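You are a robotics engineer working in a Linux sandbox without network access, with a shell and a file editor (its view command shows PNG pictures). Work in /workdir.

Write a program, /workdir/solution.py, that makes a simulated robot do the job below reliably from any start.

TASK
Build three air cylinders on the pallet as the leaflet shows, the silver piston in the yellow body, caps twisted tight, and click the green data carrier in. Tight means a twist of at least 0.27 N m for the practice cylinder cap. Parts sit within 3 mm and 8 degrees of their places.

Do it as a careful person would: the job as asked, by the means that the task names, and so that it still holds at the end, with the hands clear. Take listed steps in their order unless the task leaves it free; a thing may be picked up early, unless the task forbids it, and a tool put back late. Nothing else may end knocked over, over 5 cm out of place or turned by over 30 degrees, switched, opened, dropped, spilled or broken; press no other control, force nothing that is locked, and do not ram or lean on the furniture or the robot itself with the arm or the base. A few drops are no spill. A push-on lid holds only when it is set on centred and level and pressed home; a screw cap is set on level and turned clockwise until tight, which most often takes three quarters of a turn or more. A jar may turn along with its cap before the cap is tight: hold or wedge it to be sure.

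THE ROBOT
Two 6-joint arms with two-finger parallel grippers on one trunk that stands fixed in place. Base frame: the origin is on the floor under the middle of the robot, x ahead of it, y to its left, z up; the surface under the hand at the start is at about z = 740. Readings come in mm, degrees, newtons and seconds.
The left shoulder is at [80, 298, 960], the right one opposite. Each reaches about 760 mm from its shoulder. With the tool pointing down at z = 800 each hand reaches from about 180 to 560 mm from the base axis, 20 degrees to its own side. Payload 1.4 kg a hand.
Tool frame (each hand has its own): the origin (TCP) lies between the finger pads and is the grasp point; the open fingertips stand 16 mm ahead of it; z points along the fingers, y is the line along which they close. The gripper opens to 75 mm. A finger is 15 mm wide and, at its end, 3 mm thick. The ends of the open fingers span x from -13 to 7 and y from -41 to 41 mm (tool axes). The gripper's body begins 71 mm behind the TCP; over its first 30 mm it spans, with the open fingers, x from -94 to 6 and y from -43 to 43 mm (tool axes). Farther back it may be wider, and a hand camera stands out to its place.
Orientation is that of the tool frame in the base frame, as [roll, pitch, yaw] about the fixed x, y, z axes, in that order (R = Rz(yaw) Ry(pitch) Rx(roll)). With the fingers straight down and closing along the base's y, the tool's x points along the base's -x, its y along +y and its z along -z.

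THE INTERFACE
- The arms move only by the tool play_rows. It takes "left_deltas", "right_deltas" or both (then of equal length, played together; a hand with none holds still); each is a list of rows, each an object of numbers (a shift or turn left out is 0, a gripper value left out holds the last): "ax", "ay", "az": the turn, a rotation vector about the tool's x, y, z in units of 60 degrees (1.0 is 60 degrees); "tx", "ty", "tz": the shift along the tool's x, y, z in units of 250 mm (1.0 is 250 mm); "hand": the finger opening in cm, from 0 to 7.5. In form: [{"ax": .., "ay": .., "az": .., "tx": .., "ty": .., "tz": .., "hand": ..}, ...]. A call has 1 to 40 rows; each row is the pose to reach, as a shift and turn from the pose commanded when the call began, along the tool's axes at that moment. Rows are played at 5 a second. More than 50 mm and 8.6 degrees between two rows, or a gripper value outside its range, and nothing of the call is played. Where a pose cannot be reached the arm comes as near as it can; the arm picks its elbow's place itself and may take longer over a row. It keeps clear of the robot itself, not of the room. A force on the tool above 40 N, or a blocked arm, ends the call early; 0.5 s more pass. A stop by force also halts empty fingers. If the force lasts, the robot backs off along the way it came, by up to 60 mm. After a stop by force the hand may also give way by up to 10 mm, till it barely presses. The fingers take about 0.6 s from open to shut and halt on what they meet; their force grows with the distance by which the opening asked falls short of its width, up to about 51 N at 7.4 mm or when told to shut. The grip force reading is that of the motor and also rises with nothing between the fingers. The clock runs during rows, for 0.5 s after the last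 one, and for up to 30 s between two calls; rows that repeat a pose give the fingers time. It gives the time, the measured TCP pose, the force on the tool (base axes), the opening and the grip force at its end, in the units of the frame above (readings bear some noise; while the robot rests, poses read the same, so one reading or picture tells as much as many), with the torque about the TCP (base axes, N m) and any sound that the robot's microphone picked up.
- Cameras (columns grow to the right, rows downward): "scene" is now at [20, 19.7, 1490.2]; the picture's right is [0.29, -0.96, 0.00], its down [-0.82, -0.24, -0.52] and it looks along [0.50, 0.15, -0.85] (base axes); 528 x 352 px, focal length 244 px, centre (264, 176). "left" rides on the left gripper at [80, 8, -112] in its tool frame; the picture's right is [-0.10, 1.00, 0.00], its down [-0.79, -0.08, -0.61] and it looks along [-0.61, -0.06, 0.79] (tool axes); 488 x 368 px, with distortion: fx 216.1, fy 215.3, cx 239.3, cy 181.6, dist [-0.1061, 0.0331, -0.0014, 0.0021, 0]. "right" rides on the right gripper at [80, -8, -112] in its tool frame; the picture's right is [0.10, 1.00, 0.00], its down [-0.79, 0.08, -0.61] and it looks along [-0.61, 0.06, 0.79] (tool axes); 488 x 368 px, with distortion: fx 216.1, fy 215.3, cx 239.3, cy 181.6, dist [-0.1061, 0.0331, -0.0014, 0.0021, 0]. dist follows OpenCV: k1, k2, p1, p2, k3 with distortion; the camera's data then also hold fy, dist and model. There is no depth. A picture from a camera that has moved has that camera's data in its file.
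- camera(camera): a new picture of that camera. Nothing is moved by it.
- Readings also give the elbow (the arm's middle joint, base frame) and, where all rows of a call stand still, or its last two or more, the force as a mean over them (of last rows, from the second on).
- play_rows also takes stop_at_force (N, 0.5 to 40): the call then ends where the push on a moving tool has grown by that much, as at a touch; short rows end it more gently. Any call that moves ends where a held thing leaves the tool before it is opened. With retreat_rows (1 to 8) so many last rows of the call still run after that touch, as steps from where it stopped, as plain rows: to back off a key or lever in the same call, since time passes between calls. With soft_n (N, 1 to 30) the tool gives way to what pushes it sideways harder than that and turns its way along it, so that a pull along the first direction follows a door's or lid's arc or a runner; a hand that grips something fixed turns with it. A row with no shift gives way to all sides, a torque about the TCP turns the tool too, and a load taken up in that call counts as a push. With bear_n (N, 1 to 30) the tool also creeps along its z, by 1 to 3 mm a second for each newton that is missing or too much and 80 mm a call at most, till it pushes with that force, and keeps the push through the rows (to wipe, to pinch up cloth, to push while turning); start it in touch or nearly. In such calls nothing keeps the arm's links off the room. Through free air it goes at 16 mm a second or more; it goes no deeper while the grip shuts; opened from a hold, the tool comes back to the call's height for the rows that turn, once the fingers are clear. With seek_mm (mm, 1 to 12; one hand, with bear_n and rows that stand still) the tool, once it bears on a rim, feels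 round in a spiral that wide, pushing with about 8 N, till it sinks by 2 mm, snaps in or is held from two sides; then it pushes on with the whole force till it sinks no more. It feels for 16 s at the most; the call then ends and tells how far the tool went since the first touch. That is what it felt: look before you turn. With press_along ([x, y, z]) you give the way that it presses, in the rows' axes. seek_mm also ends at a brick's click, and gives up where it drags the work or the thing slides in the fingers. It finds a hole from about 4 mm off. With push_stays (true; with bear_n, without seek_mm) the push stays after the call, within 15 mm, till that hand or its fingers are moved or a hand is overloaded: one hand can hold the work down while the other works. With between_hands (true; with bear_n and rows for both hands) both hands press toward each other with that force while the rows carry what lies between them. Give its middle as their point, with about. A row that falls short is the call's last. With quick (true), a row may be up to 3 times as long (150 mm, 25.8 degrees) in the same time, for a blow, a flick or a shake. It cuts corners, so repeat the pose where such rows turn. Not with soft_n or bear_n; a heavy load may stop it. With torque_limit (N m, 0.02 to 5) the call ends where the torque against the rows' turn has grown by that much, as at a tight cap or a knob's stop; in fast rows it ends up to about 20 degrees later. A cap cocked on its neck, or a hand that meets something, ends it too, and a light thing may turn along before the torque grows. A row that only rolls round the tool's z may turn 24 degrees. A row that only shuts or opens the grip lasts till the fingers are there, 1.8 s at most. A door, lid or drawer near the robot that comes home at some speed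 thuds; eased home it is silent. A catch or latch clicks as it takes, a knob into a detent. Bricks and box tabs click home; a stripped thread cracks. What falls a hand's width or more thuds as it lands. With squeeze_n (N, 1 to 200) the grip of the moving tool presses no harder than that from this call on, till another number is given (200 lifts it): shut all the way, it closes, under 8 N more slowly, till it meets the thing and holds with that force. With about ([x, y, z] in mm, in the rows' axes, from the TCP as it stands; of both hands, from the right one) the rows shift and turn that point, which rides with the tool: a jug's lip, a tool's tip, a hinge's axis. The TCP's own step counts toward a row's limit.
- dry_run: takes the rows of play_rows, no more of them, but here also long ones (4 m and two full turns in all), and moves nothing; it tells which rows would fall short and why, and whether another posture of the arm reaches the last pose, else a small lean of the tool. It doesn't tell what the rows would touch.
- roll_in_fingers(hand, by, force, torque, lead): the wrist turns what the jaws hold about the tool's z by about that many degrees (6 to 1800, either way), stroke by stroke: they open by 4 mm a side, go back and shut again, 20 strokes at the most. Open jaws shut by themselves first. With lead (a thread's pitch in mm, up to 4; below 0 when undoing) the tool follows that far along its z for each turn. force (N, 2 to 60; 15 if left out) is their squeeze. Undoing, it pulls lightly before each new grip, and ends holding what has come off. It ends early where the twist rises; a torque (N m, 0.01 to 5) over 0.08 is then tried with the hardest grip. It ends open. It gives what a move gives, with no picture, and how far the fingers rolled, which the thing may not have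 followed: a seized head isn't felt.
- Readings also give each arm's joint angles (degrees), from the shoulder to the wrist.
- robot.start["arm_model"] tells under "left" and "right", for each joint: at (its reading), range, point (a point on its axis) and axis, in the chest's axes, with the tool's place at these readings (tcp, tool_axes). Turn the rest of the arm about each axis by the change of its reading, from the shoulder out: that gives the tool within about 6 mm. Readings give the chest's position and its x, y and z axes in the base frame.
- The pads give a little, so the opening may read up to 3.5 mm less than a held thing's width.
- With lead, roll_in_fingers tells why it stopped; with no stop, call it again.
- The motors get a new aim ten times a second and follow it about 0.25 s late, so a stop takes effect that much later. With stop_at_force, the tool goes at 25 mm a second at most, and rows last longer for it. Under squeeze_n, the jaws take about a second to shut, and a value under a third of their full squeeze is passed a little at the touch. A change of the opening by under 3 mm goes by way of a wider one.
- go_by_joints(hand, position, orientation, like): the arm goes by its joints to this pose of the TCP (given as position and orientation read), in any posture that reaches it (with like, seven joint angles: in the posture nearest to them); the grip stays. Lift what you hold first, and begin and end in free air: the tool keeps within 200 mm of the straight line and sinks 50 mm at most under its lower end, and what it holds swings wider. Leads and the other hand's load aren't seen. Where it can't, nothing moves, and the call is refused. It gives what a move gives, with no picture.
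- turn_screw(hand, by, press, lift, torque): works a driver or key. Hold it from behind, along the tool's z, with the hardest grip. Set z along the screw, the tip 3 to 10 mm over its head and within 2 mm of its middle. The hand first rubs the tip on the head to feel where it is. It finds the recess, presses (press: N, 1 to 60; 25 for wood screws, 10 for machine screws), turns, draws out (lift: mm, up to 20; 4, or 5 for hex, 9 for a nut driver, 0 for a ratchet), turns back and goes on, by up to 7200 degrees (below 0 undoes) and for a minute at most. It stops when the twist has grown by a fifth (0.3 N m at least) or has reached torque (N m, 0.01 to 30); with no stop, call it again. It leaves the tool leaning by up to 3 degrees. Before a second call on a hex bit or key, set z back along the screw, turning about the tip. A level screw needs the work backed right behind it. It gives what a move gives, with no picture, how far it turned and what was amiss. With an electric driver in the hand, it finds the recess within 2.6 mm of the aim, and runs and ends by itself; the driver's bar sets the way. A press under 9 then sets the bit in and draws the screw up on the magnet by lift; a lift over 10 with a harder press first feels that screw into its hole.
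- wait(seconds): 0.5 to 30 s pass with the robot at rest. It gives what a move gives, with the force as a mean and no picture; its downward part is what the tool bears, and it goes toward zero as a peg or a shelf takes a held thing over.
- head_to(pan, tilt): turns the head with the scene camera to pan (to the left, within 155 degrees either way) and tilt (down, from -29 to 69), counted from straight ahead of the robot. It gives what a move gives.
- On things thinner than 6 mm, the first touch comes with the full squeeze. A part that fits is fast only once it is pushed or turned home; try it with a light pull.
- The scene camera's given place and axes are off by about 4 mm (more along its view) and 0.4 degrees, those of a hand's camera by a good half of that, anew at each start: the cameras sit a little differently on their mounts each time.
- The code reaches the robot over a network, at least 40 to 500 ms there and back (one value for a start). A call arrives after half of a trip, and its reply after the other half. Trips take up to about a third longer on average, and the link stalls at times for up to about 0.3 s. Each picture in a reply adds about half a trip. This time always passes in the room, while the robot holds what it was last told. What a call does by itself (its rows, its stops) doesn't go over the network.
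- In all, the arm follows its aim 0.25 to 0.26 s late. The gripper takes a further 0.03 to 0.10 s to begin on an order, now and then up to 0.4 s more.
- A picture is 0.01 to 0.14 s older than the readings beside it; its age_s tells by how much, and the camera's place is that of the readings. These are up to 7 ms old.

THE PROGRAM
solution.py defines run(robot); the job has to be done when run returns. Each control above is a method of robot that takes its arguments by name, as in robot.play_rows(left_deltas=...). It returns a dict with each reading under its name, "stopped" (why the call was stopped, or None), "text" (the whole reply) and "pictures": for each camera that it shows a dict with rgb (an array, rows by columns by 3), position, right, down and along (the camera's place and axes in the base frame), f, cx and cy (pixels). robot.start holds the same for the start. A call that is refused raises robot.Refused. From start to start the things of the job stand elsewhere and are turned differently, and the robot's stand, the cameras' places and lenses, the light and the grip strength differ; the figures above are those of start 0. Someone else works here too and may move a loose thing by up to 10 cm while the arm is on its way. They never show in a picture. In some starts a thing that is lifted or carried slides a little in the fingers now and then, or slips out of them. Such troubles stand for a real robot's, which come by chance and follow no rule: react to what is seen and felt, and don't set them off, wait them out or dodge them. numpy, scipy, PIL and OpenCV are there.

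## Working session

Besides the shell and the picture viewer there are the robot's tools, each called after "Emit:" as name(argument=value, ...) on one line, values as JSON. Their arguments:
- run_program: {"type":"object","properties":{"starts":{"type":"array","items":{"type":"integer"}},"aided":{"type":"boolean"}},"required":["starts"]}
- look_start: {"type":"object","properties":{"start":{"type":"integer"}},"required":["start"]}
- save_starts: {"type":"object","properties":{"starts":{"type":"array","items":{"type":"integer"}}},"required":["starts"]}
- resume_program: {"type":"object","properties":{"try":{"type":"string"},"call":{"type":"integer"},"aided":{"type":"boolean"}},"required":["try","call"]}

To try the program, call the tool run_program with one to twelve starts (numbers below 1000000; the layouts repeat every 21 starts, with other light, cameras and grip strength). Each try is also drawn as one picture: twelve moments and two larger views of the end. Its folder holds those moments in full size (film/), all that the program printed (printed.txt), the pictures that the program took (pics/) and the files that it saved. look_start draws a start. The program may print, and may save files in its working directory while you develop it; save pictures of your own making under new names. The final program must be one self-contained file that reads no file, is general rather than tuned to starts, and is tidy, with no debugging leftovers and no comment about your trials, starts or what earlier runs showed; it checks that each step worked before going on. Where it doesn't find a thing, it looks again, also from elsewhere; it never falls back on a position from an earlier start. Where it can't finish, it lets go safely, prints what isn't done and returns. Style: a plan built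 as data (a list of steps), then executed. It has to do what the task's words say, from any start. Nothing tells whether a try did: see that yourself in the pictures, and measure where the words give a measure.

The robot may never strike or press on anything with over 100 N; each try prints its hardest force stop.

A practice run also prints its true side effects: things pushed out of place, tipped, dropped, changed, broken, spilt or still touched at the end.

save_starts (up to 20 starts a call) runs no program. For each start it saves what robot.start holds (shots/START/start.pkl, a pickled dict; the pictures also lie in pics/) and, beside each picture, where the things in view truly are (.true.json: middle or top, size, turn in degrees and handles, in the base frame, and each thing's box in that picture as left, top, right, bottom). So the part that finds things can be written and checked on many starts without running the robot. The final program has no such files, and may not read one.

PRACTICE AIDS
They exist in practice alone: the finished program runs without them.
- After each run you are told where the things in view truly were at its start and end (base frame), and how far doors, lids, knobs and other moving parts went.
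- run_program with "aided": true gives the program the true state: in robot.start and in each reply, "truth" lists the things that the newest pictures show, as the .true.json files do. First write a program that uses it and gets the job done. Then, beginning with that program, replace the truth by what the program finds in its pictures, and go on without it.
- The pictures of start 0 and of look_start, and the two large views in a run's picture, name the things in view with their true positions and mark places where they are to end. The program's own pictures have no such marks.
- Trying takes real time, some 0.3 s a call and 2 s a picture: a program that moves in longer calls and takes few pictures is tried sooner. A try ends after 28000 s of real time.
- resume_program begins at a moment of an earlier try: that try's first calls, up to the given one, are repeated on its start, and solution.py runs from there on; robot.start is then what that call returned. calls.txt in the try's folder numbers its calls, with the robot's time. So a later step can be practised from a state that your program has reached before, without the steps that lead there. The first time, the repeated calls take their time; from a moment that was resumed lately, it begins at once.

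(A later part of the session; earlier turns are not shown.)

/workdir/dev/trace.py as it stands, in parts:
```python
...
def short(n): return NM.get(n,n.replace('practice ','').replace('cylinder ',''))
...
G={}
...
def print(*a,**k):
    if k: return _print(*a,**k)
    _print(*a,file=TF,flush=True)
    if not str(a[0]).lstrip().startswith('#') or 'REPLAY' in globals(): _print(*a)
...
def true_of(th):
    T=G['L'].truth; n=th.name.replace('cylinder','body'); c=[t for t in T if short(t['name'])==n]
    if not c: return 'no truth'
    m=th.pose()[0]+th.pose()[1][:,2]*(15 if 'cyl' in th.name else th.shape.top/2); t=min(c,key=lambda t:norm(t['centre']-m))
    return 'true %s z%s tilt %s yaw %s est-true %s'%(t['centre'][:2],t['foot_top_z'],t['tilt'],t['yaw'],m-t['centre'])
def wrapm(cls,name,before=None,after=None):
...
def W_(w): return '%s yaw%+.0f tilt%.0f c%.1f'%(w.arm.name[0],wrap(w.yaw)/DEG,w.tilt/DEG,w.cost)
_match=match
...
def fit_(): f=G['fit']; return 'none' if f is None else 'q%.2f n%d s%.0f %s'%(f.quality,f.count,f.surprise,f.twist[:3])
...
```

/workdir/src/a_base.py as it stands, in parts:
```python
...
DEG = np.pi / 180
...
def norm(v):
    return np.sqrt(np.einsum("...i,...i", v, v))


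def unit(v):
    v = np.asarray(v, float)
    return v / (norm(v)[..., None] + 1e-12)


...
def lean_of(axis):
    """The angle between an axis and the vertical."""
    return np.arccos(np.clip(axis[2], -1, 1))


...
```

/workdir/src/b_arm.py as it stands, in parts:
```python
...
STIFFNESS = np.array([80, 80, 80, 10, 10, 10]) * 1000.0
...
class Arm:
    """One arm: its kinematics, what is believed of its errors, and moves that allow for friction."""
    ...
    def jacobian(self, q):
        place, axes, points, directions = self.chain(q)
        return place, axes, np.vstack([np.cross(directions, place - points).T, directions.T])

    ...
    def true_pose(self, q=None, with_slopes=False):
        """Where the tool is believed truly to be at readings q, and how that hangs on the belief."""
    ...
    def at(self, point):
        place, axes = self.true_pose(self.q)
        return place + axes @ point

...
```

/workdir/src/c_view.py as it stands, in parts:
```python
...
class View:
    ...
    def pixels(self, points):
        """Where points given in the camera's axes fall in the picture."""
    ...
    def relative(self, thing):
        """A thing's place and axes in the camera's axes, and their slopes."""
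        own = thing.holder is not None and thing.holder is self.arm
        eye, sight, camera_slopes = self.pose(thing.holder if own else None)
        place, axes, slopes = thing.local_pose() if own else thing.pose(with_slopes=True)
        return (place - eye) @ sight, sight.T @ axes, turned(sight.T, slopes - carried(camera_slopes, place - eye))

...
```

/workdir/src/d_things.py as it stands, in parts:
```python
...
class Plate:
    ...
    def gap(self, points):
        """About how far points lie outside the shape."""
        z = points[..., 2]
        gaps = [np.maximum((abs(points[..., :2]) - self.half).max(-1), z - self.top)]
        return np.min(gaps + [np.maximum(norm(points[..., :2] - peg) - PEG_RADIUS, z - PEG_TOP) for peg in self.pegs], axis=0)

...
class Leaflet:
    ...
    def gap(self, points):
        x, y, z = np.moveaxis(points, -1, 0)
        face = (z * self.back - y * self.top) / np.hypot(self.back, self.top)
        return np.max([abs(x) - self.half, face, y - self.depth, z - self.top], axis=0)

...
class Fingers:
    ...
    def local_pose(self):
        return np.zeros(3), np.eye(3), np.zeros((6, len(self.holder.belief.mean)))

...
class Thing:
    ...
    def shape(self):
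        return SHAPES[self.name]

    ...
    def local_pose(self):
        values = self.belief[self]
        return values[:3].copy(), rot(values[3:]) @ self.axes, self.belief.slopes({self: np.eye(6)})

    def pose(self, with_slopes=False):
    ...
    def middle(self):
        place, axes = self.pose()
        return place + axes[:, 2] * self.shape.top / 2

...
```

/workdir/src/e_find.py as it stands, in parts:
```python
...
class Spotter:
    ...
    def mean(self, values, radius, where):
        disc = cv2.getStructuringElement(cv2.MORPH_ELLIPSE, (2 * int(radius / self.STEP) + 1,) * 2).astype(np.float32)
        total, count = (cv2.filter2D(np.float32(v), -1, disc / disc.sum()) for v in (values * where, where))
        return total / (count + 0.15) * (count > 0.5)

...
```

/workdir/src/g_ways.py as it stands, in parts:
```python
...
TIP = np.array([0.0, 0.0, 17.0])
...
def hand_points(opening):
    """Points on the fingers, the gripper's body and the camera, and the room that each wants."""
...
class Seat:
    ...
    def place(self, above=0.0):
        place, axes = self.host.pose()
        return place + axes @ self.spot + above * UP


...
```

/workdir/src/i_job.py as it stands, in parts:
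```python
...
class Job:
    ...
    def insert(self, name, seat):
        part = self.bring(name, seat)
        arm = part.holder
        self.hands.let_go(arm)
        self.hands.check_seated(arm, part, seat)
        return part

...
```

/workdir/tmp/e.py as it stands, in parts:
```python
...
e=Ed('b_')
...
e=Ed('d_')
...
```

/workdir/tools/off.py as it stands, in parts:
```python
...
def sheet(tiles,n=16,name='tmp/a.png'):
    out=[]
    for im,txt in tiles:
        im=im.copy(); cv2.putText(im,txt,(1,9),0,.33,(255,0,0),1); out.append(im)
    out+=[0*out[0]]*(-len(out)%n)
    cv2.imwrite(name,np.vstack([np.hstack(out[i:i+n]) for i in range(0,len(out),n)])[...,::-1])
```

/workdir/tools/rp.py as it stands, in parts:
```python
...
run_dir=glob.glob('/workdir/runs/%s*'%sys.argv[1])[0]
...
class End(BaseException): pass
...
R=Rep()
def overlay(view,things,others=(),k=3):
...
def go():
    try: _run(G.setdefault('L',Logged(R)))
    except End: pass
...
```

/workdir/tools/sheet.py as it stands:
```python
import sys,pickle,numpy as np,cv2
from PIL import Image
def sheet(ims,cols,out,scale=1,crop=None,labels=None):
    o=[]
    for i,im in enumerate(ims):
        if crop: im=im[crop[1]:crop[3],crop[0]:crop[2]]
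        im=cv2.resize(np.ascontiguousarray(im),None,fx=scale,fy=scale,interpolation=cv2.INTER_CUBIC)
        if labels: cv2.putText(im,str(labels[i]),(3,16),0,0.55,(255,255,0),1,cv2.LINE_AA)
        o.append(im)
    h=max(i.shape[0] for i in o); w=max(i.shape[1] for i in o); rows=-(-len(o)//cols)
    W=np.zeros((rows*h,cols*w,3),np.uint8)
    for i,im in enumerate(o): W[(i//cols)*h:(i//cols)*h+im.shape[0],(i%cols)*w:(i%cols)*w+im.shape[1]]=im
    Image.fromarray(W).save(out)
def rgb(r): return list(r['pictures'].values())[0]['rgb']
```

```bash
cd /workdir && export OPENBLAS_NUM_THREADS=1; cut -c1-200 runs/032_start73/trace.txt | awk '/click_carrier/{p=1} p' | head -12; cat > tmp/h7.py <<'E'
S={}
def pr(r,a,pt,f):
    s=S['s']; print(R.i,'press',f,'foot',a.held.pose()[0]-s.place(s.rim),'lean %.1f'%(lean_of(a.held.pose()[1][:,2])/DEG),'F',r[a.name+'_contact_force'],r.get('heard'),file=sys.stderr)
wrapm(Arm,'press',after=pr)
wrapm(Hands,'lead_in',lambda h,p,s:S.update(s=s))
ims=[];lab=[]
def lk(v,w,a,*k):
    p=a.held
    if p and p.name=='carrier':
        im=overlay(v,[p,w.pallet],w.things,5).copy()
        c=v.pixels(v.relative(p)[0][None])[0]; x,y=int((488-c[0])*5),int((368-c[1])*5)
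        ims.append(im[y-200:y+130,x-165:x+165]); lab.append('%d'%R.i)
        print(R.i,'look',true_of(p),'pallet',[w.pallet.pose()[0]-t['centre'] for t in G['L'].truth if 'pallet' in t['name']],p.local_pose()[0],file=sys.stderr)
wrapm(World,'look',after=lk)
import io,contextlib
with contextlib.redirect_stdout(io.StringIO()): go()
sheet(ims[:12],4,'c%s.png'%run_dir[-2:],labels=lab)
E
(python tools/rp.py 032_start73 tmp/h7.py 2>tmp/o73 &  python tools/rp.py 032_start76 tmp/h7.py 2>tmp/o76; wait); head -24 tmp/o73 | cut -c1-220; echo; cat tmp/o76 | cut -c1-220
```

```text
#946 click_carrier cpu 118
  #951 take carrier [612.5 111.5 750. ] l yaw-19 tilt25 c4.3 lean 0
  #973   held [ 2.9  0.  19.9] w 18.8 none true [613.0, 109.0] z[812.0, 832.0] tilt 2 yaw 122.0 est-true [-4.7  3.5 -1. ]
  #977 carry_to left yaw -22 tilt 23
  #983   sink carrier at rim [0.2 0.2] from 4.1 to [ 0.   0.4 -0.4]
click_carrier - the carrier does not click
#991 click_carrier cpu 123
  #993 carry_to left yaw -22 tilt 23
  #1001   sink carrier at rim [ 0.6 -0.3] from 6.1 to [ 0.3 -0.  -2. ]
click_carrier - the carrier does not click
#1009 look_around cpu 124
  #1061 survey []
973 look true [613.0, 109.0] z[812.0, 832.0] tilt 2 yaw 122.0 est-true [-4.7  3.5 -1. ] pallet [array([ -0.4,   1.8, -14. ])] [ 2.9  0.  19.9]
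977 look true [459.0, 137.0] z[810.0, 831.0] tilt 1 yaw 119.0 est-true [-5.3  4.  -2.4] pallet [array([ -0.4,   1.8, -14. ])] [ 2.9  0.  20. ]
979 look true [459.0, 137.0] z[782.0, 802.0] tilt 2 yaw 119.0 est-true [-5.6  4.3 -1.8] pallet [array([ -0.4,   1.8, -14. ])] [ 2.9  0.  20. ]
982 look true [459.0, 138.0] z[774.0, 794.0] tilt 1 yaw 119.0 est-true [-5.1  4.3 -1.9] pallet [array([ -0.4,   1.8, -14. ])] [ 2.9  0.  20. ]
985 press 5 foot [-0.8  0.6 -2. ] lean 0.6 F [-0.2, 0.4, 7.7] None
986 press 9 foot [-1.1  1.  -2.2] lean 0.7 F [0.3, 0.2, 12.5] None
987 press 13 foot [-1.5  1.1 -2.4] lean 0.7 F [1.9, -0.5, 16.7] None
988 press 17 foot [-3.5  1.7 -3.1] lean 1.1 F [0.5, 0.1, 20.8] None
989 press 21 foot [-5.4  2.4 -4. ] lean 1.4 F [-0.8, 0.0, 23.4] None
993 look true [456.0, 139.0] z[807.0, 827.0] tilt 1 yaw 119.0 est-true [-4.7  4.5 -1.7] pallet [array([ -0.4,   1.8, -14. ])] [ 2.9  0.  20. ]
995 look true [460.0, 137.0] z[780.0, 800.0] tilt 1 yaw 119.0 est-true [-4.8  4.5 -1.3] pallet [array([ -0.4,   1.8, -14. ])] [ 2.9  0.  20. ]
997 look true [460.0, 137.0] z[776.0, 796.0] tilt 1 yaw 119.0 est-true [-4.9  4.4 -1.8] pallet [array([ -0.4,   1.8, -14. ])] [ 2.9  0.  19.9]
1000 look true [460.0, 137.0] z[776.0, 796.0] tilt 1 yaw 119.0 est-true [-5.   4.5 -1.9] pallet [array([ -0.4,   1.8, -14. ])] [ 2.9  0.  19.9]
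1003 press 5 foot [-0.5  0.1 -1.8] lean 1.0 F [-1.6, 0.3, 5.6] None
1004 press 9 foot [-0.7  0.2 -2.1] lean 1.1 F [-1.6, 0.0, 10.1] None
1005 press 13 foot [-1.8  0.6 -2.4] lean 1.3 F [-0.6, -0.7, 14.2] None
1006 press 17 foot [-2.8  1.1 -2.9] lean 1.5 F [0.5, -1.6, 19.5] None
1007 press 21 foot [-4.   1.5 -3.7] lean 1.7 F [-2.5, -0.3, 22.5] None
1015 look true [350.0, 504.0] z[887.0, 919.0] tilt 33 yaw 171.0 est-true [-1.5 -0.4  0.7] pallet [array([ -0.1,   1.5, -14. ])] [ 2.9  0.  19.9]
1018 look true [406.0, 368.0] z[888.0, 920.0] tilt 34 yaw 148.0 est-true [-3.1  2.1  1.1] pallet [array([ -0.1,   1.3, -14. ])] [ 2.9  0.  19.9]
1021 look true [405.0, 223.0] z[885.0, 917.0] tilt 33 yaw 124.0 est-true [-3.3  3.2  1.4] pallet [array([  0.4,   1.7, -14. ])] [ 2.9  0.  19.9]
1024 look true [347.0, 95.0] z[888.0, 920.0] tilt 34 yaw 101.0 est-true [-3.7  5.4  1.9] pallet [array([  0.5,   1.7, -14. ])] [ 2.9  0.  19.9]
1027 look true [489.0, -5.0] z[871.0, 892.0] tilt 3 yaw 106.0 est-true [-4.1  5.4 -2.4] pallet [array([  0.4,   1.7, -14. ])] [ 2.9  0.  19.9]
1030 look true [571.0, 192.0] z[858.0, 879.0] tilt 4 yaw 130.0 est-true [-3.7  1.7 -2.5] pallet [array([  0.4,   1.8, -14. ])] [ 2.9  0.  19.9]

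900 look true [609.0, 101.0] z[799.0, 819.0] tilt 2 yaw 145.0 est-true [ 0.4  3.7 -0.3] pallet [array([  0.1,   4.1, -14. ])] [ 2.1 -0.  25.6]
905 look true [460.0, 179.0] z[807.0, 827.0] tilt 1 yaw 133.0 est-true [ 0.2  4.3 -0.3] pallet [array([  0.1,   4.1, -14. ])] [ 2.1 -0.  25.6]
907 look true [464.0, 178.0] z[776.0, 796.0] tilt 0 yaw 133.0 est-true [-0.1  4.   0.1] pallet [array([  0.1,   4.1, -14. ])] [ 2.1 -0.  25.6]
916 look true [464.0, 175.0] z[772.0, 791.0] tilt 1 yaw 133.0 est-true [-0.2  3.6 -0.5] pallet [array([  0.1,   4.1, -14. ])] [ 2.1 -0.  25.7]
919 press 5 foot [-0.1 -0.4 -1.8] lean 0.7 F [1.4, 0.6, 6.1] None
920 press 9 foot [-1.1 -0.1 -3.9] lean 0.9 F [0.0, -0.2, 9.5] None
921 press 13 foot [-2.2  0.6 -6.7] lean 1.1 F [1.5, 1.0, 14.4] snap
```

View /workdir/tmp/c73.png

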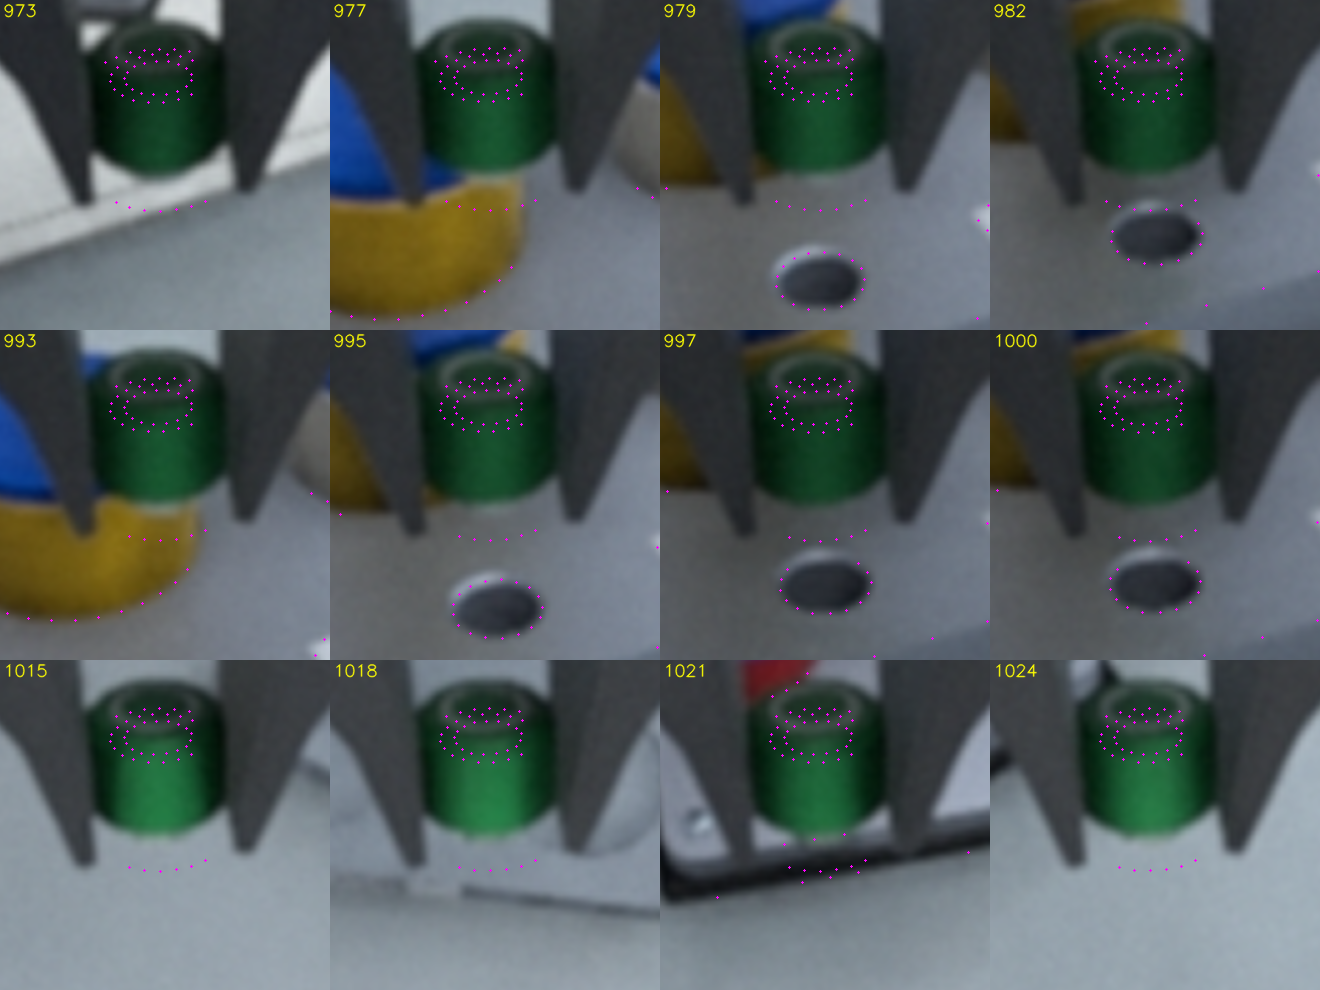

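```bash
cd /workdir && export OPENBLAS_NUM_THREADS=1; cat > tmp/h6.py <<'E'
A,B=eval(os.environ['AT'])
S={};ims=[];lab=[]
def hv(h,p,w):
    S['w']=h.world; S['p']=p
    if R.i>=A: print('hover',p.name,p.middle(),W_(w),file=sys.stderr)
wrapm(Hands,'hover',hv)
_call=Arm.call
def call(a,control,**k):
    r=_call(a,control,**k)
    if R.i>=A and 'w' in S:
        pl,ax=a.true_pose(); pts=hand_points(a.width)[0]@ax.T+pl
        gaps={t.name:round(float(t.gap(pts).min())) for t in S['w'].things if not t.holder and t.gap(pts).min()<20}
        print(R.i,a.name[0],len(k.get(a.name+'_deltas',[])),'tip',a.at(TIP),'q',a.q/DEG,'F',r[a.name+'_contact_force'],'w',a.width,gaps,r['stopped'] or '',file=sys.stderr)
    return r
Arm.call=call
def tk(r,w,v,p,*k):
    if R.i>=A:
        print(R.i,'track',p.name,r,fit_(),true_of(p) if hasattr(p.shape,'hold') else '',file=sys.stderr)
        im=np.pad(overlay(v,w.things,w.things,3),((200,200),(200,200),(0,0)))
        c=v.pixels(v.relative(p)[0][None])[0]; x,y=np.clip([int((488-c[0])*3),int((368-c[1])*3)],0,[1464,1104])+200
        ims.append(im[y-200:y+160,x-180:x+180]); lab.append('%d'%R.i)
wrapm(World,'track',after=tk); wrapm(World,'track_held',after=tk)
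R.stop=B
import io,contextlib
with contextlib.redirect_stdout(io.StringIO()): go()
if ims: sheet(ims[:12],4,'t%s.png'%run_dir[-2:],labels=lab)
E
AT=946,974 python tools/rp.py 032_start73 tmp/h6.py 2>&1 | cut -c1-220
```

```text
946 track pallet True q0.84 n111 s0 [ 0. -0.  0.] 
946 track white cylinder True q0.87 n87 s1 [ 0.2 -0.3 -0.1] true [496.0, 62.0] z[762.0, 792.0] tilt 0 yaw 102.0 est-true [-0.8  1.9 -0.1]
hover carrier [615.3 112.5 750. ] l yaw-19 tilt25 c4.7
947 l 2 tip [491.7  66.3 835.5] q [28.2 45.2 70.6 46.2 92.9 13.5] F [8.3, -5.5, -0.4] w 59.9 {} 
948 l 5 tip [617.  115.4 836.2] q [18.4 71.1 23.3 60.6 90.3 -0.4] F [-3.1, 0.6, 0.8] w 74.9 {} 
949 l 2 tip [624.8 111.5 806.1] q [18.8 77.5 17.1 60.2 90.2 -0.7] F [-2.6, 0.7, -0.1] w 74.9 {} 
950 track carrier True q0.88 n73 s0 [-0.1 -0.5  1. ] true [615.0, 110.0] z[740.0, 759.0] tilt 0 yaw 122.0 est-true [-2.5  1.5 -0. ]
hover carrier [612.5 111.5 750. ] l yaw-19 tilt25 c4.3
951 l 2 tip [612.2 112.6 798.5] q [19.2 73.4 26.7 57.  90.5 -0.7] F [10.6, -3.3, -1.0] w 74.9 {} 
952 l 3 tip [620.3 108.3 781.3] q [19.2 72.1 33.9 48.7 90.2 -0.4] F [9.2, -2.6, 0.1] w 40.9 {'carrier': 17} 
953 track carrier True q0.86 n73 s2 [0.3 0.7 1.5] true [615.0, 110.0] z[740.0, 759.0] tilt 0 yaw 122.0 est-true [-1.3  1.2 -0. ]
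954 l 3 tip [621.8 108.  774.1] q [19.2 74.3 30.9 49.7 90.4 -0.5] F [-14.3, 5.5, 0.9] w 40.9 {'carrier': 11} 
955 l 3 tip [630.7 104.8 779.7] q [19.2 77.3 24.1 52.1 90.3 -0.5] F [-2.4, 2.2, 1.7] w 40.9 {'carrier': 16} 
956 l 3 tip [631.  104.5 782.9] q [19.3 79.2 19.3 55.2 90.4 -0.5] F [-3.3, 2.0, 2.5] w 40.9 {'carrier': 19} 
957 l 3 tip [622.1 107.8 770.1] q [19.3 79.  22.  55.  90.4 -0.5] F [2.7, -0.4, 1.0] w 40.9 {'carrier': 11} 
958 l 8 tip [613.5 110.8 742.7] q [19.2 83.2 19.1 56.5 90.3 -0.6] F [1.0, -0.2, 0.5] w 40.9 {'red cylinder': 15, 'yellow cylinder': 15, 'carrier': 11} 
959 track carrier True q0.70 n73 s2 [0.3 0.1 1.6] true [615.0, 110.0] z[740.0, 759.0] tilt 0 yaw 122.0 est-true [-0.3  0.9 -0. ]
960 l 3 tip [612.6 111.  743.6] q [19.2 82.8 19.8 56.3 90.3 -0.6] F [-0.8, -0.5, 1.4] w 40.9 {'red cylinder': 17, 'yellow cylinder': 17, 'carrier': 10} 
961 l 3 tip [621.6 107.7 755.8] q [19.1 82.3 18.6 55.7 90.3 -0.5] F [-7.6, 2.6, 2.9] w 40.9 {'carrier': 10} 
962 l 4 tip [614.4 110.3 743.9] q [19.  83.  19.3 56.2 90.3 -0.6] F [-1.2, 0.5, 0.1] w 40.9 {'red cylinder': 17, 'yellow cylinder': 17, 'carrier': 11} 
963 l 3 tip [621.  107.9 761.6] q [19.  81.4 19.1 56.1 90.3 -0.5] F [-3.9, 1.3, 2.7] w 40.9 {'carrier': 10} 
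964 l 4 tip [606.  113.4 740.4] q [19.  84.4 16.9 59.4 90.3 -0.6] F [2.8, -1.6, -0.8] w 40.9 {'red cylinder': 18, 'yellow cylinder': 18, 'carrier': 11} 
965 l 4 tip [611.3 111.4 747.6] q [19.1 85.2 13.8 60.4 90.3 -0.6] F [2.5, -1.2, -1.2] w 40.9 {'carrier': 10} 
966 l 3 tip [614.1 110.5 748.5] q [19.1 82.1 20.1 56.3 90.3 -0.5] F [3.1, -0.9, 0.1] w 40.9 {'carrier': 10} 
967 l 3 tip [611.9 111.3 747.1] q [19.1 81.2 22.2 55.5 90.3 -0.6] F [0.0, 0.7, 1.0] w 40.9 {'carrier': 10} 
968 l 5 tip [611.8 111.3 747.9] q [19.2 81.  22.3 55.5 90.3 -0.6] F [-6.4, 0.9, 1.6] w 40.9 {'carrier': 10} 
969 l 5 tip [614.6 110.  748.8] q [19.3 81.  22.4 54.8 90.3 -0.5] F [-3.9, 2.0, 1.5] w 40.9 {'carrier': 10} 
970 l 4 tip [617.4 109.  752.8] q [19.3 82.4 18.6 56.6 90.3 -0.5] F [-5.5, 2.6, 2.1] w 40.9 {'carrier': 10} 
971 l 2 tip [616.  109.2 746.1] q [19.3 83.8 17.2 57.2 90.3 -0.4] F [-5.0, 2.2, 1.4] w 18.8 {'red cylinder': 18, 'yellow cylinder': 18, 'carrier': -1} 
972 l 9 tip [609.9 110.7 815.3] q [19.  73.9 21.9 61.4 90.  -0.4] F [8.0, -2.7, -0.7] w 18.8 {} 
973 track carrier None q0.37 n49 s4 [ 0.4  6.5 -1.1] true [613.0, 109.0] z[812.0, 832.0] tilt 2 yaw 122.0 est-true [-4.3  2.4  0.3]
974 l 2 tip [600.7 115.6 827.2] q [18.9 70.  26.2 62.  90.  -0.6] F [9.9, -3.9, -1.9] w 18.8 {} 
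```

```bash
cd /workdir && export OPENBLAS_NUM_THREADS=1; cat tools/drift.py; cat > tmp/h8.py <<'E'
def pl(r,a,*x,**k):
    if a.name=='left': D.append((R.i,a.q/DEG,(a.aim-a.q)/DEG,a.lag/DEG,a.overrun/DEG))
D=[]
wrapm(Arm,'play',after=pl)
import io,contextlib
R.stop=975
with contextlib.redirect_stdout(io.StringIO()): go()
for k in range(0,len(D),40):
    d=np.array([x[2] for x in D[k:k+40]]); print(D[k][0],'p10',np.percentile(d,15,axis=0),'p90',np.percentile(d,85,axis=0))
for x in D[-30:]: print(x[0],x[1],x[2],x[3][:,2])
E
python tools/rp.py 032_start73 tmp/h8.py 2>&1 | cut -c1-220
```

```text
import sys; sys.path.insert(0,'/workdir/tools')
from rep import *
from gather import entries,truth_pose
E=entries(sys.argv[1]+'/log.pkl'); st=next(E)[1]; B=Belief(); rb=Fake(st); arms={h:Arm(rb,B,h) for h in('left','right')}
for h,a in arms.items():
    v=View(st['pictures'][h],B,a); v.hidden*=0; F=Fingers(a); adopt(v,F,match(v,F))
things=None; k=0
for e in E:
    if e[0]=='j': a=arms[e[1]]; a.aim=e[2]; a.take(e[3]); continue
    if things is None:
        things=[]
        for t in e[3]:
            n=short(t['name'])
            if n in SHAPES and truth_pose(t):
                th=Thing(B,n,SHAPES[n]); th.put(*truth_pose(t),[.4,.4,.05,0,0,.4*DEG*isinstance(th.shape,Plate)]); th.t=t; things.append(th)
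    if e[1]=='scene': continue
    a=arms[e[1]]; a.take_camera(e[2]); v=View(e[2],B,a); o=''; k+=1
    for th in things:
        if not isinstance(th.shape,Plate) or norm(v.relative(th)[0])>380: continue
        f=match(v,th,things)
        if f and f.count>50:
            if f.quality>.45 and f.surprise<40: adopt(v,th,f)
            o+=' | %s q%.2f n%d s%.0f %s off %s'%(th.name[:4],f.quality,f.count,f.surprise,f.twist[:3].round(1),(th.pose()[0]-truth_pose(th.t)[0]).round(1))
    if k%int(sys.argv[2])==0: print(k,o)
print(B['left','mount'][:3],B['left','mount'][3:]/DEG)
1 p10 [-0.4 -2.3 -1.3 -1.6 -0.6 -0.9] p90 [0.2 1.3 1.2 1.2 0.7 0.8]
83 p10 [-0.  -0.2 -0.4 -0.3 -0.1 -0.2] p90 [ 0.1  1.4  0.3  1.  -0.   0.1]
130 p10 [-0.1 -0.6 -0.2 -0.6 -0.1 -0. ] p90 [0.2 1.6 0.9 1.  0.8 0.9]
179 p10 [-0.1 -0.2 -0.3 -0.2 -0.1  0. ] p90 [0.  1.3 0.  1.2 0.1 0.1]
225 p10 [-0.1 -0.2 -1.6 -0.5 -0.1 -0.6] p90 [0.2 1.6 0.  1.4 0.8 0.3]
305 p10 [-0.2 -0.5 -0.4 -0.4 -0.5 -0.8] p90 [0.1 1.7 0.4 1.3 0.1 0.1]
356 p10 [-0.2 -1.9 -0.1 -1.3  0.1 -0.2] p90 [0.2 1.6 0.9 1.3 0.8 0.5]
445 p10 [-0.2 -1.8 -1.2 -1.6 -0.4 -0.7] p90 [0.2 1.7 0.2 1.5 0.8 0.9]
549 p10 [-0.2 -2.  -0.4 -1.4 -0.4 -0.7] p90 [0.3 1.6 1.  1.2 0.8 0.8]
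604 p10 [-0.2 -1.8 -1.  -0.9 -0.5 -0.7] p90 [0.1 1.4 0.4 1.3 0.1 0.2]
663 p10 [-0.2 -2.  -0.7 -1.2 -0.8 -1.6] p90 [0.4 1.4 1.1 0.9 0.6 0.8]
719 p10 [-0.3 -2.   0.  -0.5 -0.8 -0.7] p90 [-0.   1.2  1.3  0.8 -0.   0.1]
777 p10 [-0.2 -1.9 -0.8 -1.2 -0.1 -1.3] p90 [0.7 1.6 1.1 1.3 1.  0.2]
832 p10 [-0.2 -2.2 -0.1 -1.3 -0.7 -1.5] p90 [0.4 0.8 1.5 1.1 0.6 0.1]
894 p10 [-0.1  0.1 -0.1 -0.3 -0.2 -0. ] p90 [ 0.1  0.9  0.1  0.6 -0.1  0. ]
939 p10 [-0.1 -1.9 -0.7 -1.9 -0.7 -0.8] p90 [ 0.1  1.4  3.3  1.6 -0.1  0. ]
941 [28.3 49.6 72.7 39.5 93.4 13.9] [-0.   0.4 -0.2 -0.1 -0.2 -0. ] [1.1 1.1]
942 [28.3 50.6 72.7 39.4 93.4 13.9] [-0.   1.7  0.  -0.1 -0.1  0. ] [1.1 1.1]
943 [28.3 50.5 72.7 39.3 93.3 13.9] [ 0.  -0.2  0.  -0.2 -0.1 -0. ] [1.1 1.1]
944 [28.3 50.5 72.7 39.3 93.3 13.9] [ 0.  -0.2  0.  -0.2 -0.1 -0.1] [1.1 1.1]
945 [28.2 49.  70.  43.9 93.2 13.7] [-0.3 -2.5 -0.8  1.1 -0.9 -0.8] [1.1 1.1]
947 [28.2 45.2 70.6 46.2 92.9 13.5] [-0.3 -1.6  0.8  1.9 -0.7 -0.7] [1.1 1. ]
948 [18.4 71.1 23.3 60.6 90.3 -0.4] [ 0.   0.7  0.8  1.4 -1.  -1.2] [1.1 1. ]
949 [18.8 77.5 17.1 60.2 90.2 -0.7] [ 0.2 -1.5  3.2 -1.9 -0.8 -0.9] [1.1 0.9]
951 [19.2 73.4 26.7 57.  90.5 -0.7] [ 0.2 -3.   0.7 -1.3  0.6 -0.9] [1.1 0.7]
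952 [19.2 72.1 33.9 48.7 90.2 -0.4] [ 0.2 -1.9  2.7 -2.2 -0.8  0.8] [1.  0.7]
954 [19.2 74.3 30.9 49.7 90.4 -0.5] [-0.1 -0.4  3.2 -0.8 -0.3  0. ] [1.  0.7]
955 [19.2 77.3 24.1 52.1 90.3 -0.5] [ 0.  -1.9  7.  -2.7 -0.1 -0. ] [1.  0.7]
956 [19.3 79.2 19.3 55.2 90.4 -0.5] [-0.  -0.6  4.9 -0.6 -0.1 -0. ] [1.  0.7]
957 [19.3 79.  22.  55.  90.4 -0.5] [-0.   1.9 -2.5  2.2 -0.1 -0. ] [1.  0.7]
958 [19.2 83.2 19.1 56.5 90.3 -0.6] [ 0.1 -1.3  3.  -1.7  0.   0.1] [1.  0.7]
960 [19.2 82.8 19.8 56.3 90.3 -0.6] [-0.   0.4 -0.5  0.  -0.1 -0. ] [1.  0.7]
961 [19.1 82.3 18.6 55.7 90.3 -0.5] [ 0.1  0.3  1.4  0.4 -0.1 -0. ] [1.  0.7]
962 [19.  83.  19.3 56.2 90.3 -0.6] [ 0.1  0.1 -0.6  1.7 -0.1  0.1] [1.  0.7]
963 [19.  81.4 19.1 56.1 90.3 -0.5] [ 0.   1.2  0.4 -0.2 -0.1 -0.1] [1.  0.7]
964 [19.  84.4 16.9 59.4 90.3 -0.6] [ 0.  -1.4  2.4 -1.6 -0.1  0. ] [1.  0.7]
965 [19.1 85.2 13.8 60.4 90.3 -0.6] [-0.1 -1.7  3.3 -2.3 -0.1  0. ] [1.  0.7]
966 [19.1 82.1 20.1 56.3 90.3 -0.5] [-0.   3.  -6.2  3.4 -0.1 -0. ] [1.  0.7]
967 [19.1 81.2 22.2 55.5 90.3 -0.6] [ 0.   2.  -2.   0.6 -0.1  0. ] [1.  0.7]
968 [19.2 81.  22.3 55.5 90.3 -0.6] [-0.1  1.3  0.1  0.8 -0.1  0. ] [1.  0.7]
969 [19.3 81.  22.4 54.8 90.3 -0.5] [-0.1  1.2  0.1  1.2 -0.1 -0.1] [1.  0.7]
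970 [19.3 82.4 18.6 56.6 90.3 -0.5] [ 0.  -0.4  3.9 -2.  -0.1  0. ] [1.  0.7]
971 [19.3 83.8 17.2 57.2 90.3 -0.4] [-0.  -1.8  5.4 -2.5 -0.1 -0. ] [1.  0.7]
972 [19.  73.9 21.9 61.4 90.  -0.4] [ -0.    7.9 -19.9   9.1  -0.6   0.8] [1.  0.7]
974 [18.9 70.  26.2 62.  90.  -0.6] [-0.1 -2.1  0.2  1.5 -0.8 -0.8] [1.  0.7]
975 [ 22.3  26.7 102.   30.   90.1  -0.6] [-0.1 -2.   1.2 -1.9  0.7 -0.9] [0.8 0.7]
```

```bash
cd /workdir && export OPENBLAS_NUM_THREADS=1; cat > tmp/h8.py <<'E'
def pl(r,a,*x,**k):
    w=np.r_[r[a.name+'_contact_force'],np.array(r[a.name+'_moment'])*1000]
    J=a.jacobian(a.q)[2]; lead=-(w@J)/STIFFNESS
    d=lead-(a.aim-a.q)
    D[a.name].append((R.i,lead/DEG,(a.aim-a.q)/DEG,np.r_[(J@d)[:3],(J@d)[3:]/DEG]))
D={'left':[],'right':[]}
wrapm(Arm,'play',after=pl)
import io,contextlib
with contextlib.redirect_stdout(io.StringIO()): go()
for n,E in D.items():
  A=np.array([x[1] for x in E]);B=np.array([x[2] for x in E]); print(n,[np.polyfit(B[:,j],A[:,j],1).round(2).tolist() for j in range(6)])
  for k in range(0,len(E),30):
    print(E[k][0],'joint',np.median([x[1]-x[2] for x in E[k:k+30]],axis=0),'cart',np.median([x[3] for x in E[k:k+30]],axis=0))
E
python tools/rp.py 032_start73 tmp/h8.py 2>&1 | cut -c1-220
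```

```text
left [[0.66, 0.04], [0.28, 0.01], [0.46, -0.19], [0.34, -1.23], [0.57, -0.03], [0.38, 0.04]]
1 joint [ 0.2  0.4 -0.  -0.3 -0.1  0.1] cart [-1.5 -6.1 -5.3 -1.5  0.2 -0. ]
71 joint [ 0.1 -0.3 -0.4 -0.9 -0.2  0.1] cart [ 5.  -2.6  3.4 -0.6 -1.2 -0. ]
105 joint [ 0.1 -0.4 -0.1 -1.3 -0.3 -0. ] cart [ 5.8  8.2  2.4  2.  -1.4 -0.1]
140 joint [-0.  -0.1 -0.1 -1.6 -0.3 -0. ] cart [ 6.5 -3.6  2.1 -0.8 -1.7  0. ]
179 joint [ 0.  -0.3  0.1 -0.3  0.  -0.2] cart [ 0.8 -0.9  3.4 -0.2 -0.3 -0.1]
214 joint [-0.1 -0.4 -0.3 -2.8  0.2 -0.1] cart [10.  -7.8  4.2 -2.3 -2.6  0. ]
283 joint [ 0.  -0.7 -0.5 -3.6 -0.1  0. ] cart [17.  -6.4  8.2 -1.5 -4.1 -0.1]
319 joint [ 0.  -0.5 -0.2 -3.2 -0.1  0. ] cart [13.9 -6.7  8.9 -1.6 -3.5 -0. ]
356 joint [-0.  -0.5 -0.2 -1.   0.1 -0. ] cart [ 4.6 -3.1  4.7 -0.9 -1.2 -0. ]
434 joint [ 0.1 -0.5 -0.2 -2.4 -0.1 -0. ] cart [ 9.5 -6.2  5.4 -1.5 -2.3 -0.1]
472 joint [ 0.  -0.1 -0.2 -2.1 -0.  -0.1] cart [ 5.4 -0.7  4.8 -0.1 -1.3 -0.2]
563 joint [-0.1 -0.7 -0.5 -4.1 -0.2  0.1] cart [17.6  1.  10.8  0.3 -4.5 -0. ]
604 joint [-0.  -0.5 -0.2 -2.8  0.   0.1] cart [10.7 -2.5  4.3 -0.7 -2.6  0.1]
642 joint [ 0.5  0.7  0.8  2.9 -0.5  0.7] cart [-19.2   2.3  -4.    1.3   4.6   0.2]
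687 joint [-0.  -0.7 -0.7 -2.6  0.2 -0.1] cart [ 9.6 -4.1  7.  -1.4 -2.5 -0. ]
732 joint [ 0.2 -0.4 -0.7 -2.3  0.3 -0.1] cart [ 9.7 -2.2  0.4 -0.5 -3.  -0.1]
777 joint [ 0.1  0.6  0.3  0.9 -0.2  0.1] cart [-4.   0.3 -3.9  0.3  1.2  0.3]
819 joint [-0.2 -0.8 -0.9 -5.2  0.   0.3] cart [25.3 -4.6  2.5 -2.2 -6.5  0.1]
866 joint [ 0.1  0.1 -0.1 -0.6 -0.4  0.5] cart [ 2.   0.3  0.6 -0.1  0.3  0.4]
906 joint [-0.  -0.1 -0.3 -1.3  0.2  0.1] cart [ 8.2 -2.9  3.  -0.5 -1.9  0.2]
939 joint [-0.  -0.  -0.6 -1.4  0.   0.2] cart [13.2 -3.8  3.5 -0.9 -3.2  0.1]
974 joint [-0.  -0.  -0.4 -1.2  0.1 -0. ] cart [ 8.9 -1.4  1.1 -0.1 -1.8 -0. ]
1013 joint [-0.1 -0.  -0.3 -0.9 -0.2 -0.1] cart [ 8.2 -5.7  1.2 -1.3 -1.5 -0.2]
1079 joint [-0.  -0.4 -0.4 -2.5  0.3 -0.1] cart [15.1 -4.9  7.  -1.  -3.2 -0. ]
1115 joint [-0.1  0.4  0.3 -2.3  0.4  0.2] cart [ 6.6 -1.1 -2.8 -0.3 -1.5  0.4]
right [[0.23, -0.01], [0.11, -0.15], [0.89, -0.13], [-1.09, -1.6], [0.37, -0.06], [0.63, -0.05]]
2 joint [ 0.  -0.1 -0.1  0.  -0.1 -0.2] cart [ 2.3  2.   1.   0.5 -0.6  0.2]
248 joint [-0.  -0.3 -0.2 -3.3 -0.4  0.1] cart [ 9.1  3.3  3.7  0.8 -2.2  0.1]
380 joint [-0.  -0.8 -0.2 -2.4  0.1 -0.1] cart [ 8.1  3.7  6.9  0.8 -2.1 -0.1]
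507 joint [ 0.  -0.8 -0.  -2.8 -0.1  0. ] cart [13.1 13.1 13.8  3.6 -3.2  0.1]
698 joint [-0.2 -0.3  0.2  0.1 -0.4 -0.3] cart [ 1.4 -3.3  0.1 -0.7 -0.4  0.3]
1048 joint [  0.   -2.4   0.1 -12.5  -0.2  -0. ] cart [ 49.8 -11.3  31.   -2.3 -13.6   0.1]
```

```bash
cd /workdir && export OPENBLAS_NUM_THREADS=1; python - <<'E'
import pickle,glob,numpy as np
L=pickle.load(open('runs/032_start73/log.pkl','rb'))
print(L[973][2]['truth'][:2]); print([k for k in L[973][2]]); print([k for k in L[972][2]])
E
```

```text
[{'name': 'practice pallet', 'centre': [490.0, 137.0, 754.0], 'size': [220.0, 120.0, 28.0], 'yaw': -96.0, 'tilt': 0, 'foot_top_z': [740.0, 768.0]}, {'name': 'red practice cylinder body', 'centre': [511.0, 209.0, 777.0], 'size': [48.0, 48.0, 30.0], 'yaw': 53.0, 'tilt': 0, 'foot_top_z': [762.0, 792.0]}]
['stopped', 'text', 'taken', 'truth', 'pictures']
['stopped', 'text', 'time', 'left_position', 'left_orientation', 'left_contact_force', 'left_moment', 'left_gripper_width', 'left_gripper_force', 'left_joint angles', 'left_elbow', 'right_position', 'right_orientation', 'right_contact_force', 'right_moment', 'right_gripper_width', 'right_gripper_force', 'right_joint angles', 'right_elbow', "left joints allow a turn about the tool's z of", 'chest position', 'chest axes', 'head pan, tilt', 'truth', 'pictures']
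```

```bash
cd /workdir && export OPENBLAS_NUM_THREADS=1; cat > tmp/h9.py <<'E'
rows=[]
def err(p):
    T=G['L'].truth; n=p.name.replace('cylinder','body'); c=[t for t in T if short(t['name'])==n]
    if not c: return None
    m=p.pose()[0]+p.pose()[1][:,2]*(15 if 'cyl' in p.name else p.shape.top/2); t=min(c,key=lambda t:norm(t['centre']-m))
    return m-t['centre'],t['tilt']
def lk(v,w,a,*k):
    p=a.held
    if p and (e:=err(p)):
        ref=[x[0] for t in w.things if t.seat is not None and not t.holder and norm(t.middle()-p.middle())<90 and (x:=err(t))]
        f=_match(v,p,w.things)
        rows.append(dict(i=R.i,name=p.name,err=e[0],tilt=e[1],lean=lean_of(p.pose()[1][:,2])/DEG,ref=np.mean(ref,0) if ref else None,out=unit((p.middle()-a.points[0])*[1,1,0]),z=p.pose()[0][2],q=None if f is None else (f.quality,f.count,f.surprise),local=p.local_pose()[0]))
wrapm(World,'look',after=lk)
import io,contextlib
with contextlib.redirect_stdout(io.StringIO()): go()
pickle.dump(rows,open('h9_%s.pkl'%run_dir[-2:],'wb'))
E
(for s in 69 70 72 73 74; do python tools/rp.py 032_start$s tmp/h9.py; done > tmp/o1 2>&1 & for s in 75 76 77 78 79; do python tools/rp.py 032_start$s tmp/h9.py; done > tmp/o2 2>&1; wait); cat tmp/o1 tmp/o2 | tail
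```

```text
Still running in the background as job /tmp/bash_jobs.1000/e053956bab86 (pid 7831).
```

```bash
cd /workdir && python - <<'E'
import pickle,glob,numpy as np,collections
np.set_printoptions(legacy='1.25',precision=1,suppress=True,linewidth=220)
by=collections.defaultdict(list); qs=collections.defaultdict(list)
for f in sorted(glob.glob('tmp/h9_*.pkl')):
    R=pickle.load(open(f,'rb'))
    for r in R:
        qs[r['name'].replace('red ','').replace('yellow ','').replace('white ','')].append(r['q'] or (0,0,0))
        if r['ref'] is not None and r['z']<805:
            d=r['err']-r['ref']; o=r['out']; d=np.array([d@o,d@np.cross([0,0,1],o),d[2]])
            by[r['name']].append(np.r_[d,r['tilt']-r['lean']])
            if np.abs(d[:2]).max()>2.2 or abs(d[2])>2.5: print(f[-6:-4],r['i'],r['name'],d,'tilt',r['tilt'],'%.0f'%r['lean'],np.array(r['q'] or 0))
for k,v in by.items(): v=np.array(v); print(k,len(v),'median',np.median(v,0),'mad',1.48*np.median(abs(v-np.median(v,0)),0))
for k,v in qs.items(): v=np.array(v); print(k,len(v),'none %.2f'%(v[:,1]==0).mean(),'q pct',np.percentile(v[v[:,1]>0,0],[10,30,50,90]).round(2).tolist(),'n',np.median(v[v[:,1]>0,1]))
E
```

```text
69 593 spring [-1.4 -0.   2.6] tilt 6 8 [ 0.4 19.   2.5]
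69 599 spring [-1.4 -0.5  2.7] tilt 6 8 [ 0.6 19.   4.7]
69 740 spring [  1.8   0.2 -12.2] tilt 14 17 [ 0.3 31.   0. ]
69 753 spring [  3.   -0.  -12.8] tilt 16 19 [ 0.4 31.   0.8]
69 766 spring [  2.9  -0.7 -11.8] tilt 18 21 [ 0.6 31.   0.3]
69 851 spring [  1.5  -0.3 -12. ] tilt 12 16 [ 0.2 31.   0.1]
69 864 spring [  1.   -0.4 -11.7] tilt 13 16 [ 0.2 31.   0. ]
69 895 spring [  0.7  -0.4 -11.8] tilt 8 11 [ 0.5 31.   0.3]
69 908 spring [  0.3  -0.2 -11.9] tilt 10 14 [ 0.4 31.   1.1]
69 921 spring [  1.9  -0.6 -12.2] tilt 13 17 [ 0.3 31.   1. ]
70 248 silver piston [ 2.4 -0.8 -0.7] tilt 12 12 [ 0.7 19.   0. ]
70 256 silver piston [ 2.4  0.3 -1.2] tilt 12 13 [ 0.7 19.   0.1]
70 259 silver piston [ 2.9 -0.1 -0.9] tilt 12 13 [ 0.7 19.   0.1]
70 262 silver piston [ 2.6  0.1 -0.8] tilt 12 13 [ 0.6 18.   0.1]
73 979 carrier [-5.6  0.1 -1.7] tilt 2 1 [ 0.6 47.  14.3]
73 982 carrier [-5.2  0.3 -1.9] tilt 1 0 [ 0.5 47.  12.5]
73 995 carrier [-5.3  0.5 -1.2] tilt 1 0 [ 0.5 44.  13.3]
73 997 carrier [-5.4  0.4 -1.8] tilt 1 0 [ 0.5 44.  12.4]
73 1000 carrier [-5.5  0.4 -1.8] tilt 1 0 [ 0.5 44.  12.2]
73 1067 carrier [-5.2  0.7 -1.5] tilt 2 1 [ 0.6 44.  13.8]
73 1073 carrier [-4.3  0.6 -2.2] tilt 1 0 [ 0.5 44.  12. ]
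73 1080 carrier [-5.4  1.1 -1.5] tilt 1 0 [ 0.5 44.  12.2]
73 1093 carrier [-5.3  0.6 -1.8] tilt 2 1 [ 0.5 44.  13.8]
73 1098 carrier [-5.3  0.4 -1.9] tilt 2 1 [ 0.5 44.  12.4]
73 1103 carrier [-5.7  0.9 -2.2] tilt 1 0 [ 0.5 44.  12.4]
73 1107 carrier [-6.3  0.8 -1.9] tilt 1 0 [ 0.5 44.  12.1]
75 111 yellow body [-3.2 -0.8  0. ] tilt 5 5 [  0.7 132.    0.1]
75 121 yellow body [-3.4 -0.8  0.2] tilt 5 4 [  0.7 133.    0.1]
75 124 yellow body [-3.1 -0.8 -0.3] tilt 4 4 [  0.7 133.    0.1]
75 255 silver piston [ 2.4  0.9 -0.9] tilt 13 12 [ 0.8 29.   0.2]
75 261 silver piston [ 2.7  0.7 -0.3] tilt 14 13 [ 0.8 28.   0.3]
78 473 spring [  -6.2 -227.5   52.8] tilt 9 9 [ 0.8 19.   0.1]
78 480 spring [  -4.4 -226.6   52.9] tilt 10 10 [ 0.8 19.   0.3]
78 483 spring [  -4.5 -227.    52.6] tilt 8 8 [ 0.7 19.   0.6]
78 487 spring [  -4.5 -226.5   53.5] tilt 9 9 [ 0.7 19.   0.2]
78 490 spring [  -4.4 -226.5   52.8] tilt 9 9 [ 0.7 19.   0.3]
78 493 spring [  -5.2 -227.2   53.2] tilt 9 9 [ 0.8 19.   0.1]
78 496 spring [  -4.4 -226.4   52.7] tilt 9 9 [ 0.8 19.   0.4]
yellow body 33 median [-0.2 -0.2  0.   0.2] mad [0.7 0.3 0.6 0.8]
white body 33 median [-0.5 -0.2 -0.1  0.8] mad [0.4 0.5 0.5 0.3]
black piston 55 median [ 0.2  0.1 -0.3  0. ] mad [0.8 0.4 0.4 0.4]
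silver piston 39 median [ 1.4 -0.1 -0.7  0.2] mad [0.4 0.4 0.4 0.5]
spring 110 median [ 0.  -0.1  0.1 -0.2] mad [0.9 0.6 0.6 0.5]
cap 32 median [ 0.2 -0.  -0.1 -0.6] mad [0.4 0.3 0.6 0.4]
red cylinder 17 median [-0.1  0.1 -0.3  0.2] mad [0.5 0.6 0.5 0.4]
yellow cylinder 19 median [ 0.1 -0.1 -0.   0.3] mad [0.5 0.6 0.9 0.7]
white cylinder 15 median [-0.1 -0.  -0.   0.8] mad [0.7 0.4 0.5 0.5]
carrier 29 median [-0.4  0.2 -1.3  0.3] mad [1.7 0.6 0.7 0.7]
body 150 none 0.00 q pct [0.64, 0.73, 0.76, 0.86] n 130.0
black piston 149 none 0.03 q pct [0.65, 0.73, 0.81, 0.85] n 21.0
silver piston 56 none 0.00 q pct [0.56, 0.65, 0.7, 0.8] n 19.0
spring 208 none 0.00 q pct [0.47, 0.63, 0.68, 0.8] n 21.0
cap 58 none 0.00 q pct [0.75, 0.78, 0.82, 0.86] n 52.0
cylinder 75 none 0.00 q pct [0.86, 0.89, 0.9, 0.93] n 80.0
carrier 57 none 0.00 q pct [0.4, 0.43, 0.48, 0.6] n 45.0
```

```bash
cd /workdir && export OPENBLAS_NUM_THREADS=1; cat > tmp/h10.py <<'E'
ims=[];lab=[];N=os.environ['PART'];S={}
def crop(v,p,w):
    im=np.pad(overlay(v,[p],w.things,7),((200,200),(200,200),(0,0)))
    c=v.pixels((v.relative(p)[0]+v.relative(p)[1][:,2]*10)[None])[0]; x,y=int((488-c[0])*7)+200,int((368-c[1])*7)+200
    ims.append(im[y-160:y+170,x-145:x+145]); lab.append('%s %d'%(run_dir[-2:],R.i))
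def tk(r,w,v,p,*k):
    if p.name==N and not p.holder and S.get('take'): S['last']=(v,p,w); crop(v,p,w)
wrapm(World,'track',after=tk)
wrapm(Hands,'take',lambda h,p,*k:S.update(take=p.name==N))
def lk(v,w,a,*k):
    p=a.held
    if p and p.name==N:
        crop(v,p,w)
        if len(ims)>=5: raise End()
wrapm(World,'look',after=lk)
import io,contextlib
with contextlib.redirect_stdout(io.StringIO()): go()
pickle.dump((ims,lab),open('h10_%s.pkl'%run_dir[-2:],'wb'))
E
rm -f tmp/h10_*.pkl; export PART='silver piston'; (for s in 70 75; do python tools/rp.py 032_start$s tmp/h10.py; done & for s in 76 77; do python tools/rp.py 032_start$s tmp/h10.py; done; wait); cat > tmp/join.py <<'E'
import sys,glob,pickle; sys.path.insert(0,'/workdir/tools')
from sheet import sheet
I=[];L=[]
for f in sorted(glob.glob('/workdir/tmp/%s_*.pkl'%sys.argv[1])):
    a,b=pickle.load(open(f,'rb')); I+=a; L+=b
sheet(I,int(sys.argv[2]),'/workdir/tmp/j.png',labels=L)
E
python tmp/join.py h10 5
```

```text
(no output)
```

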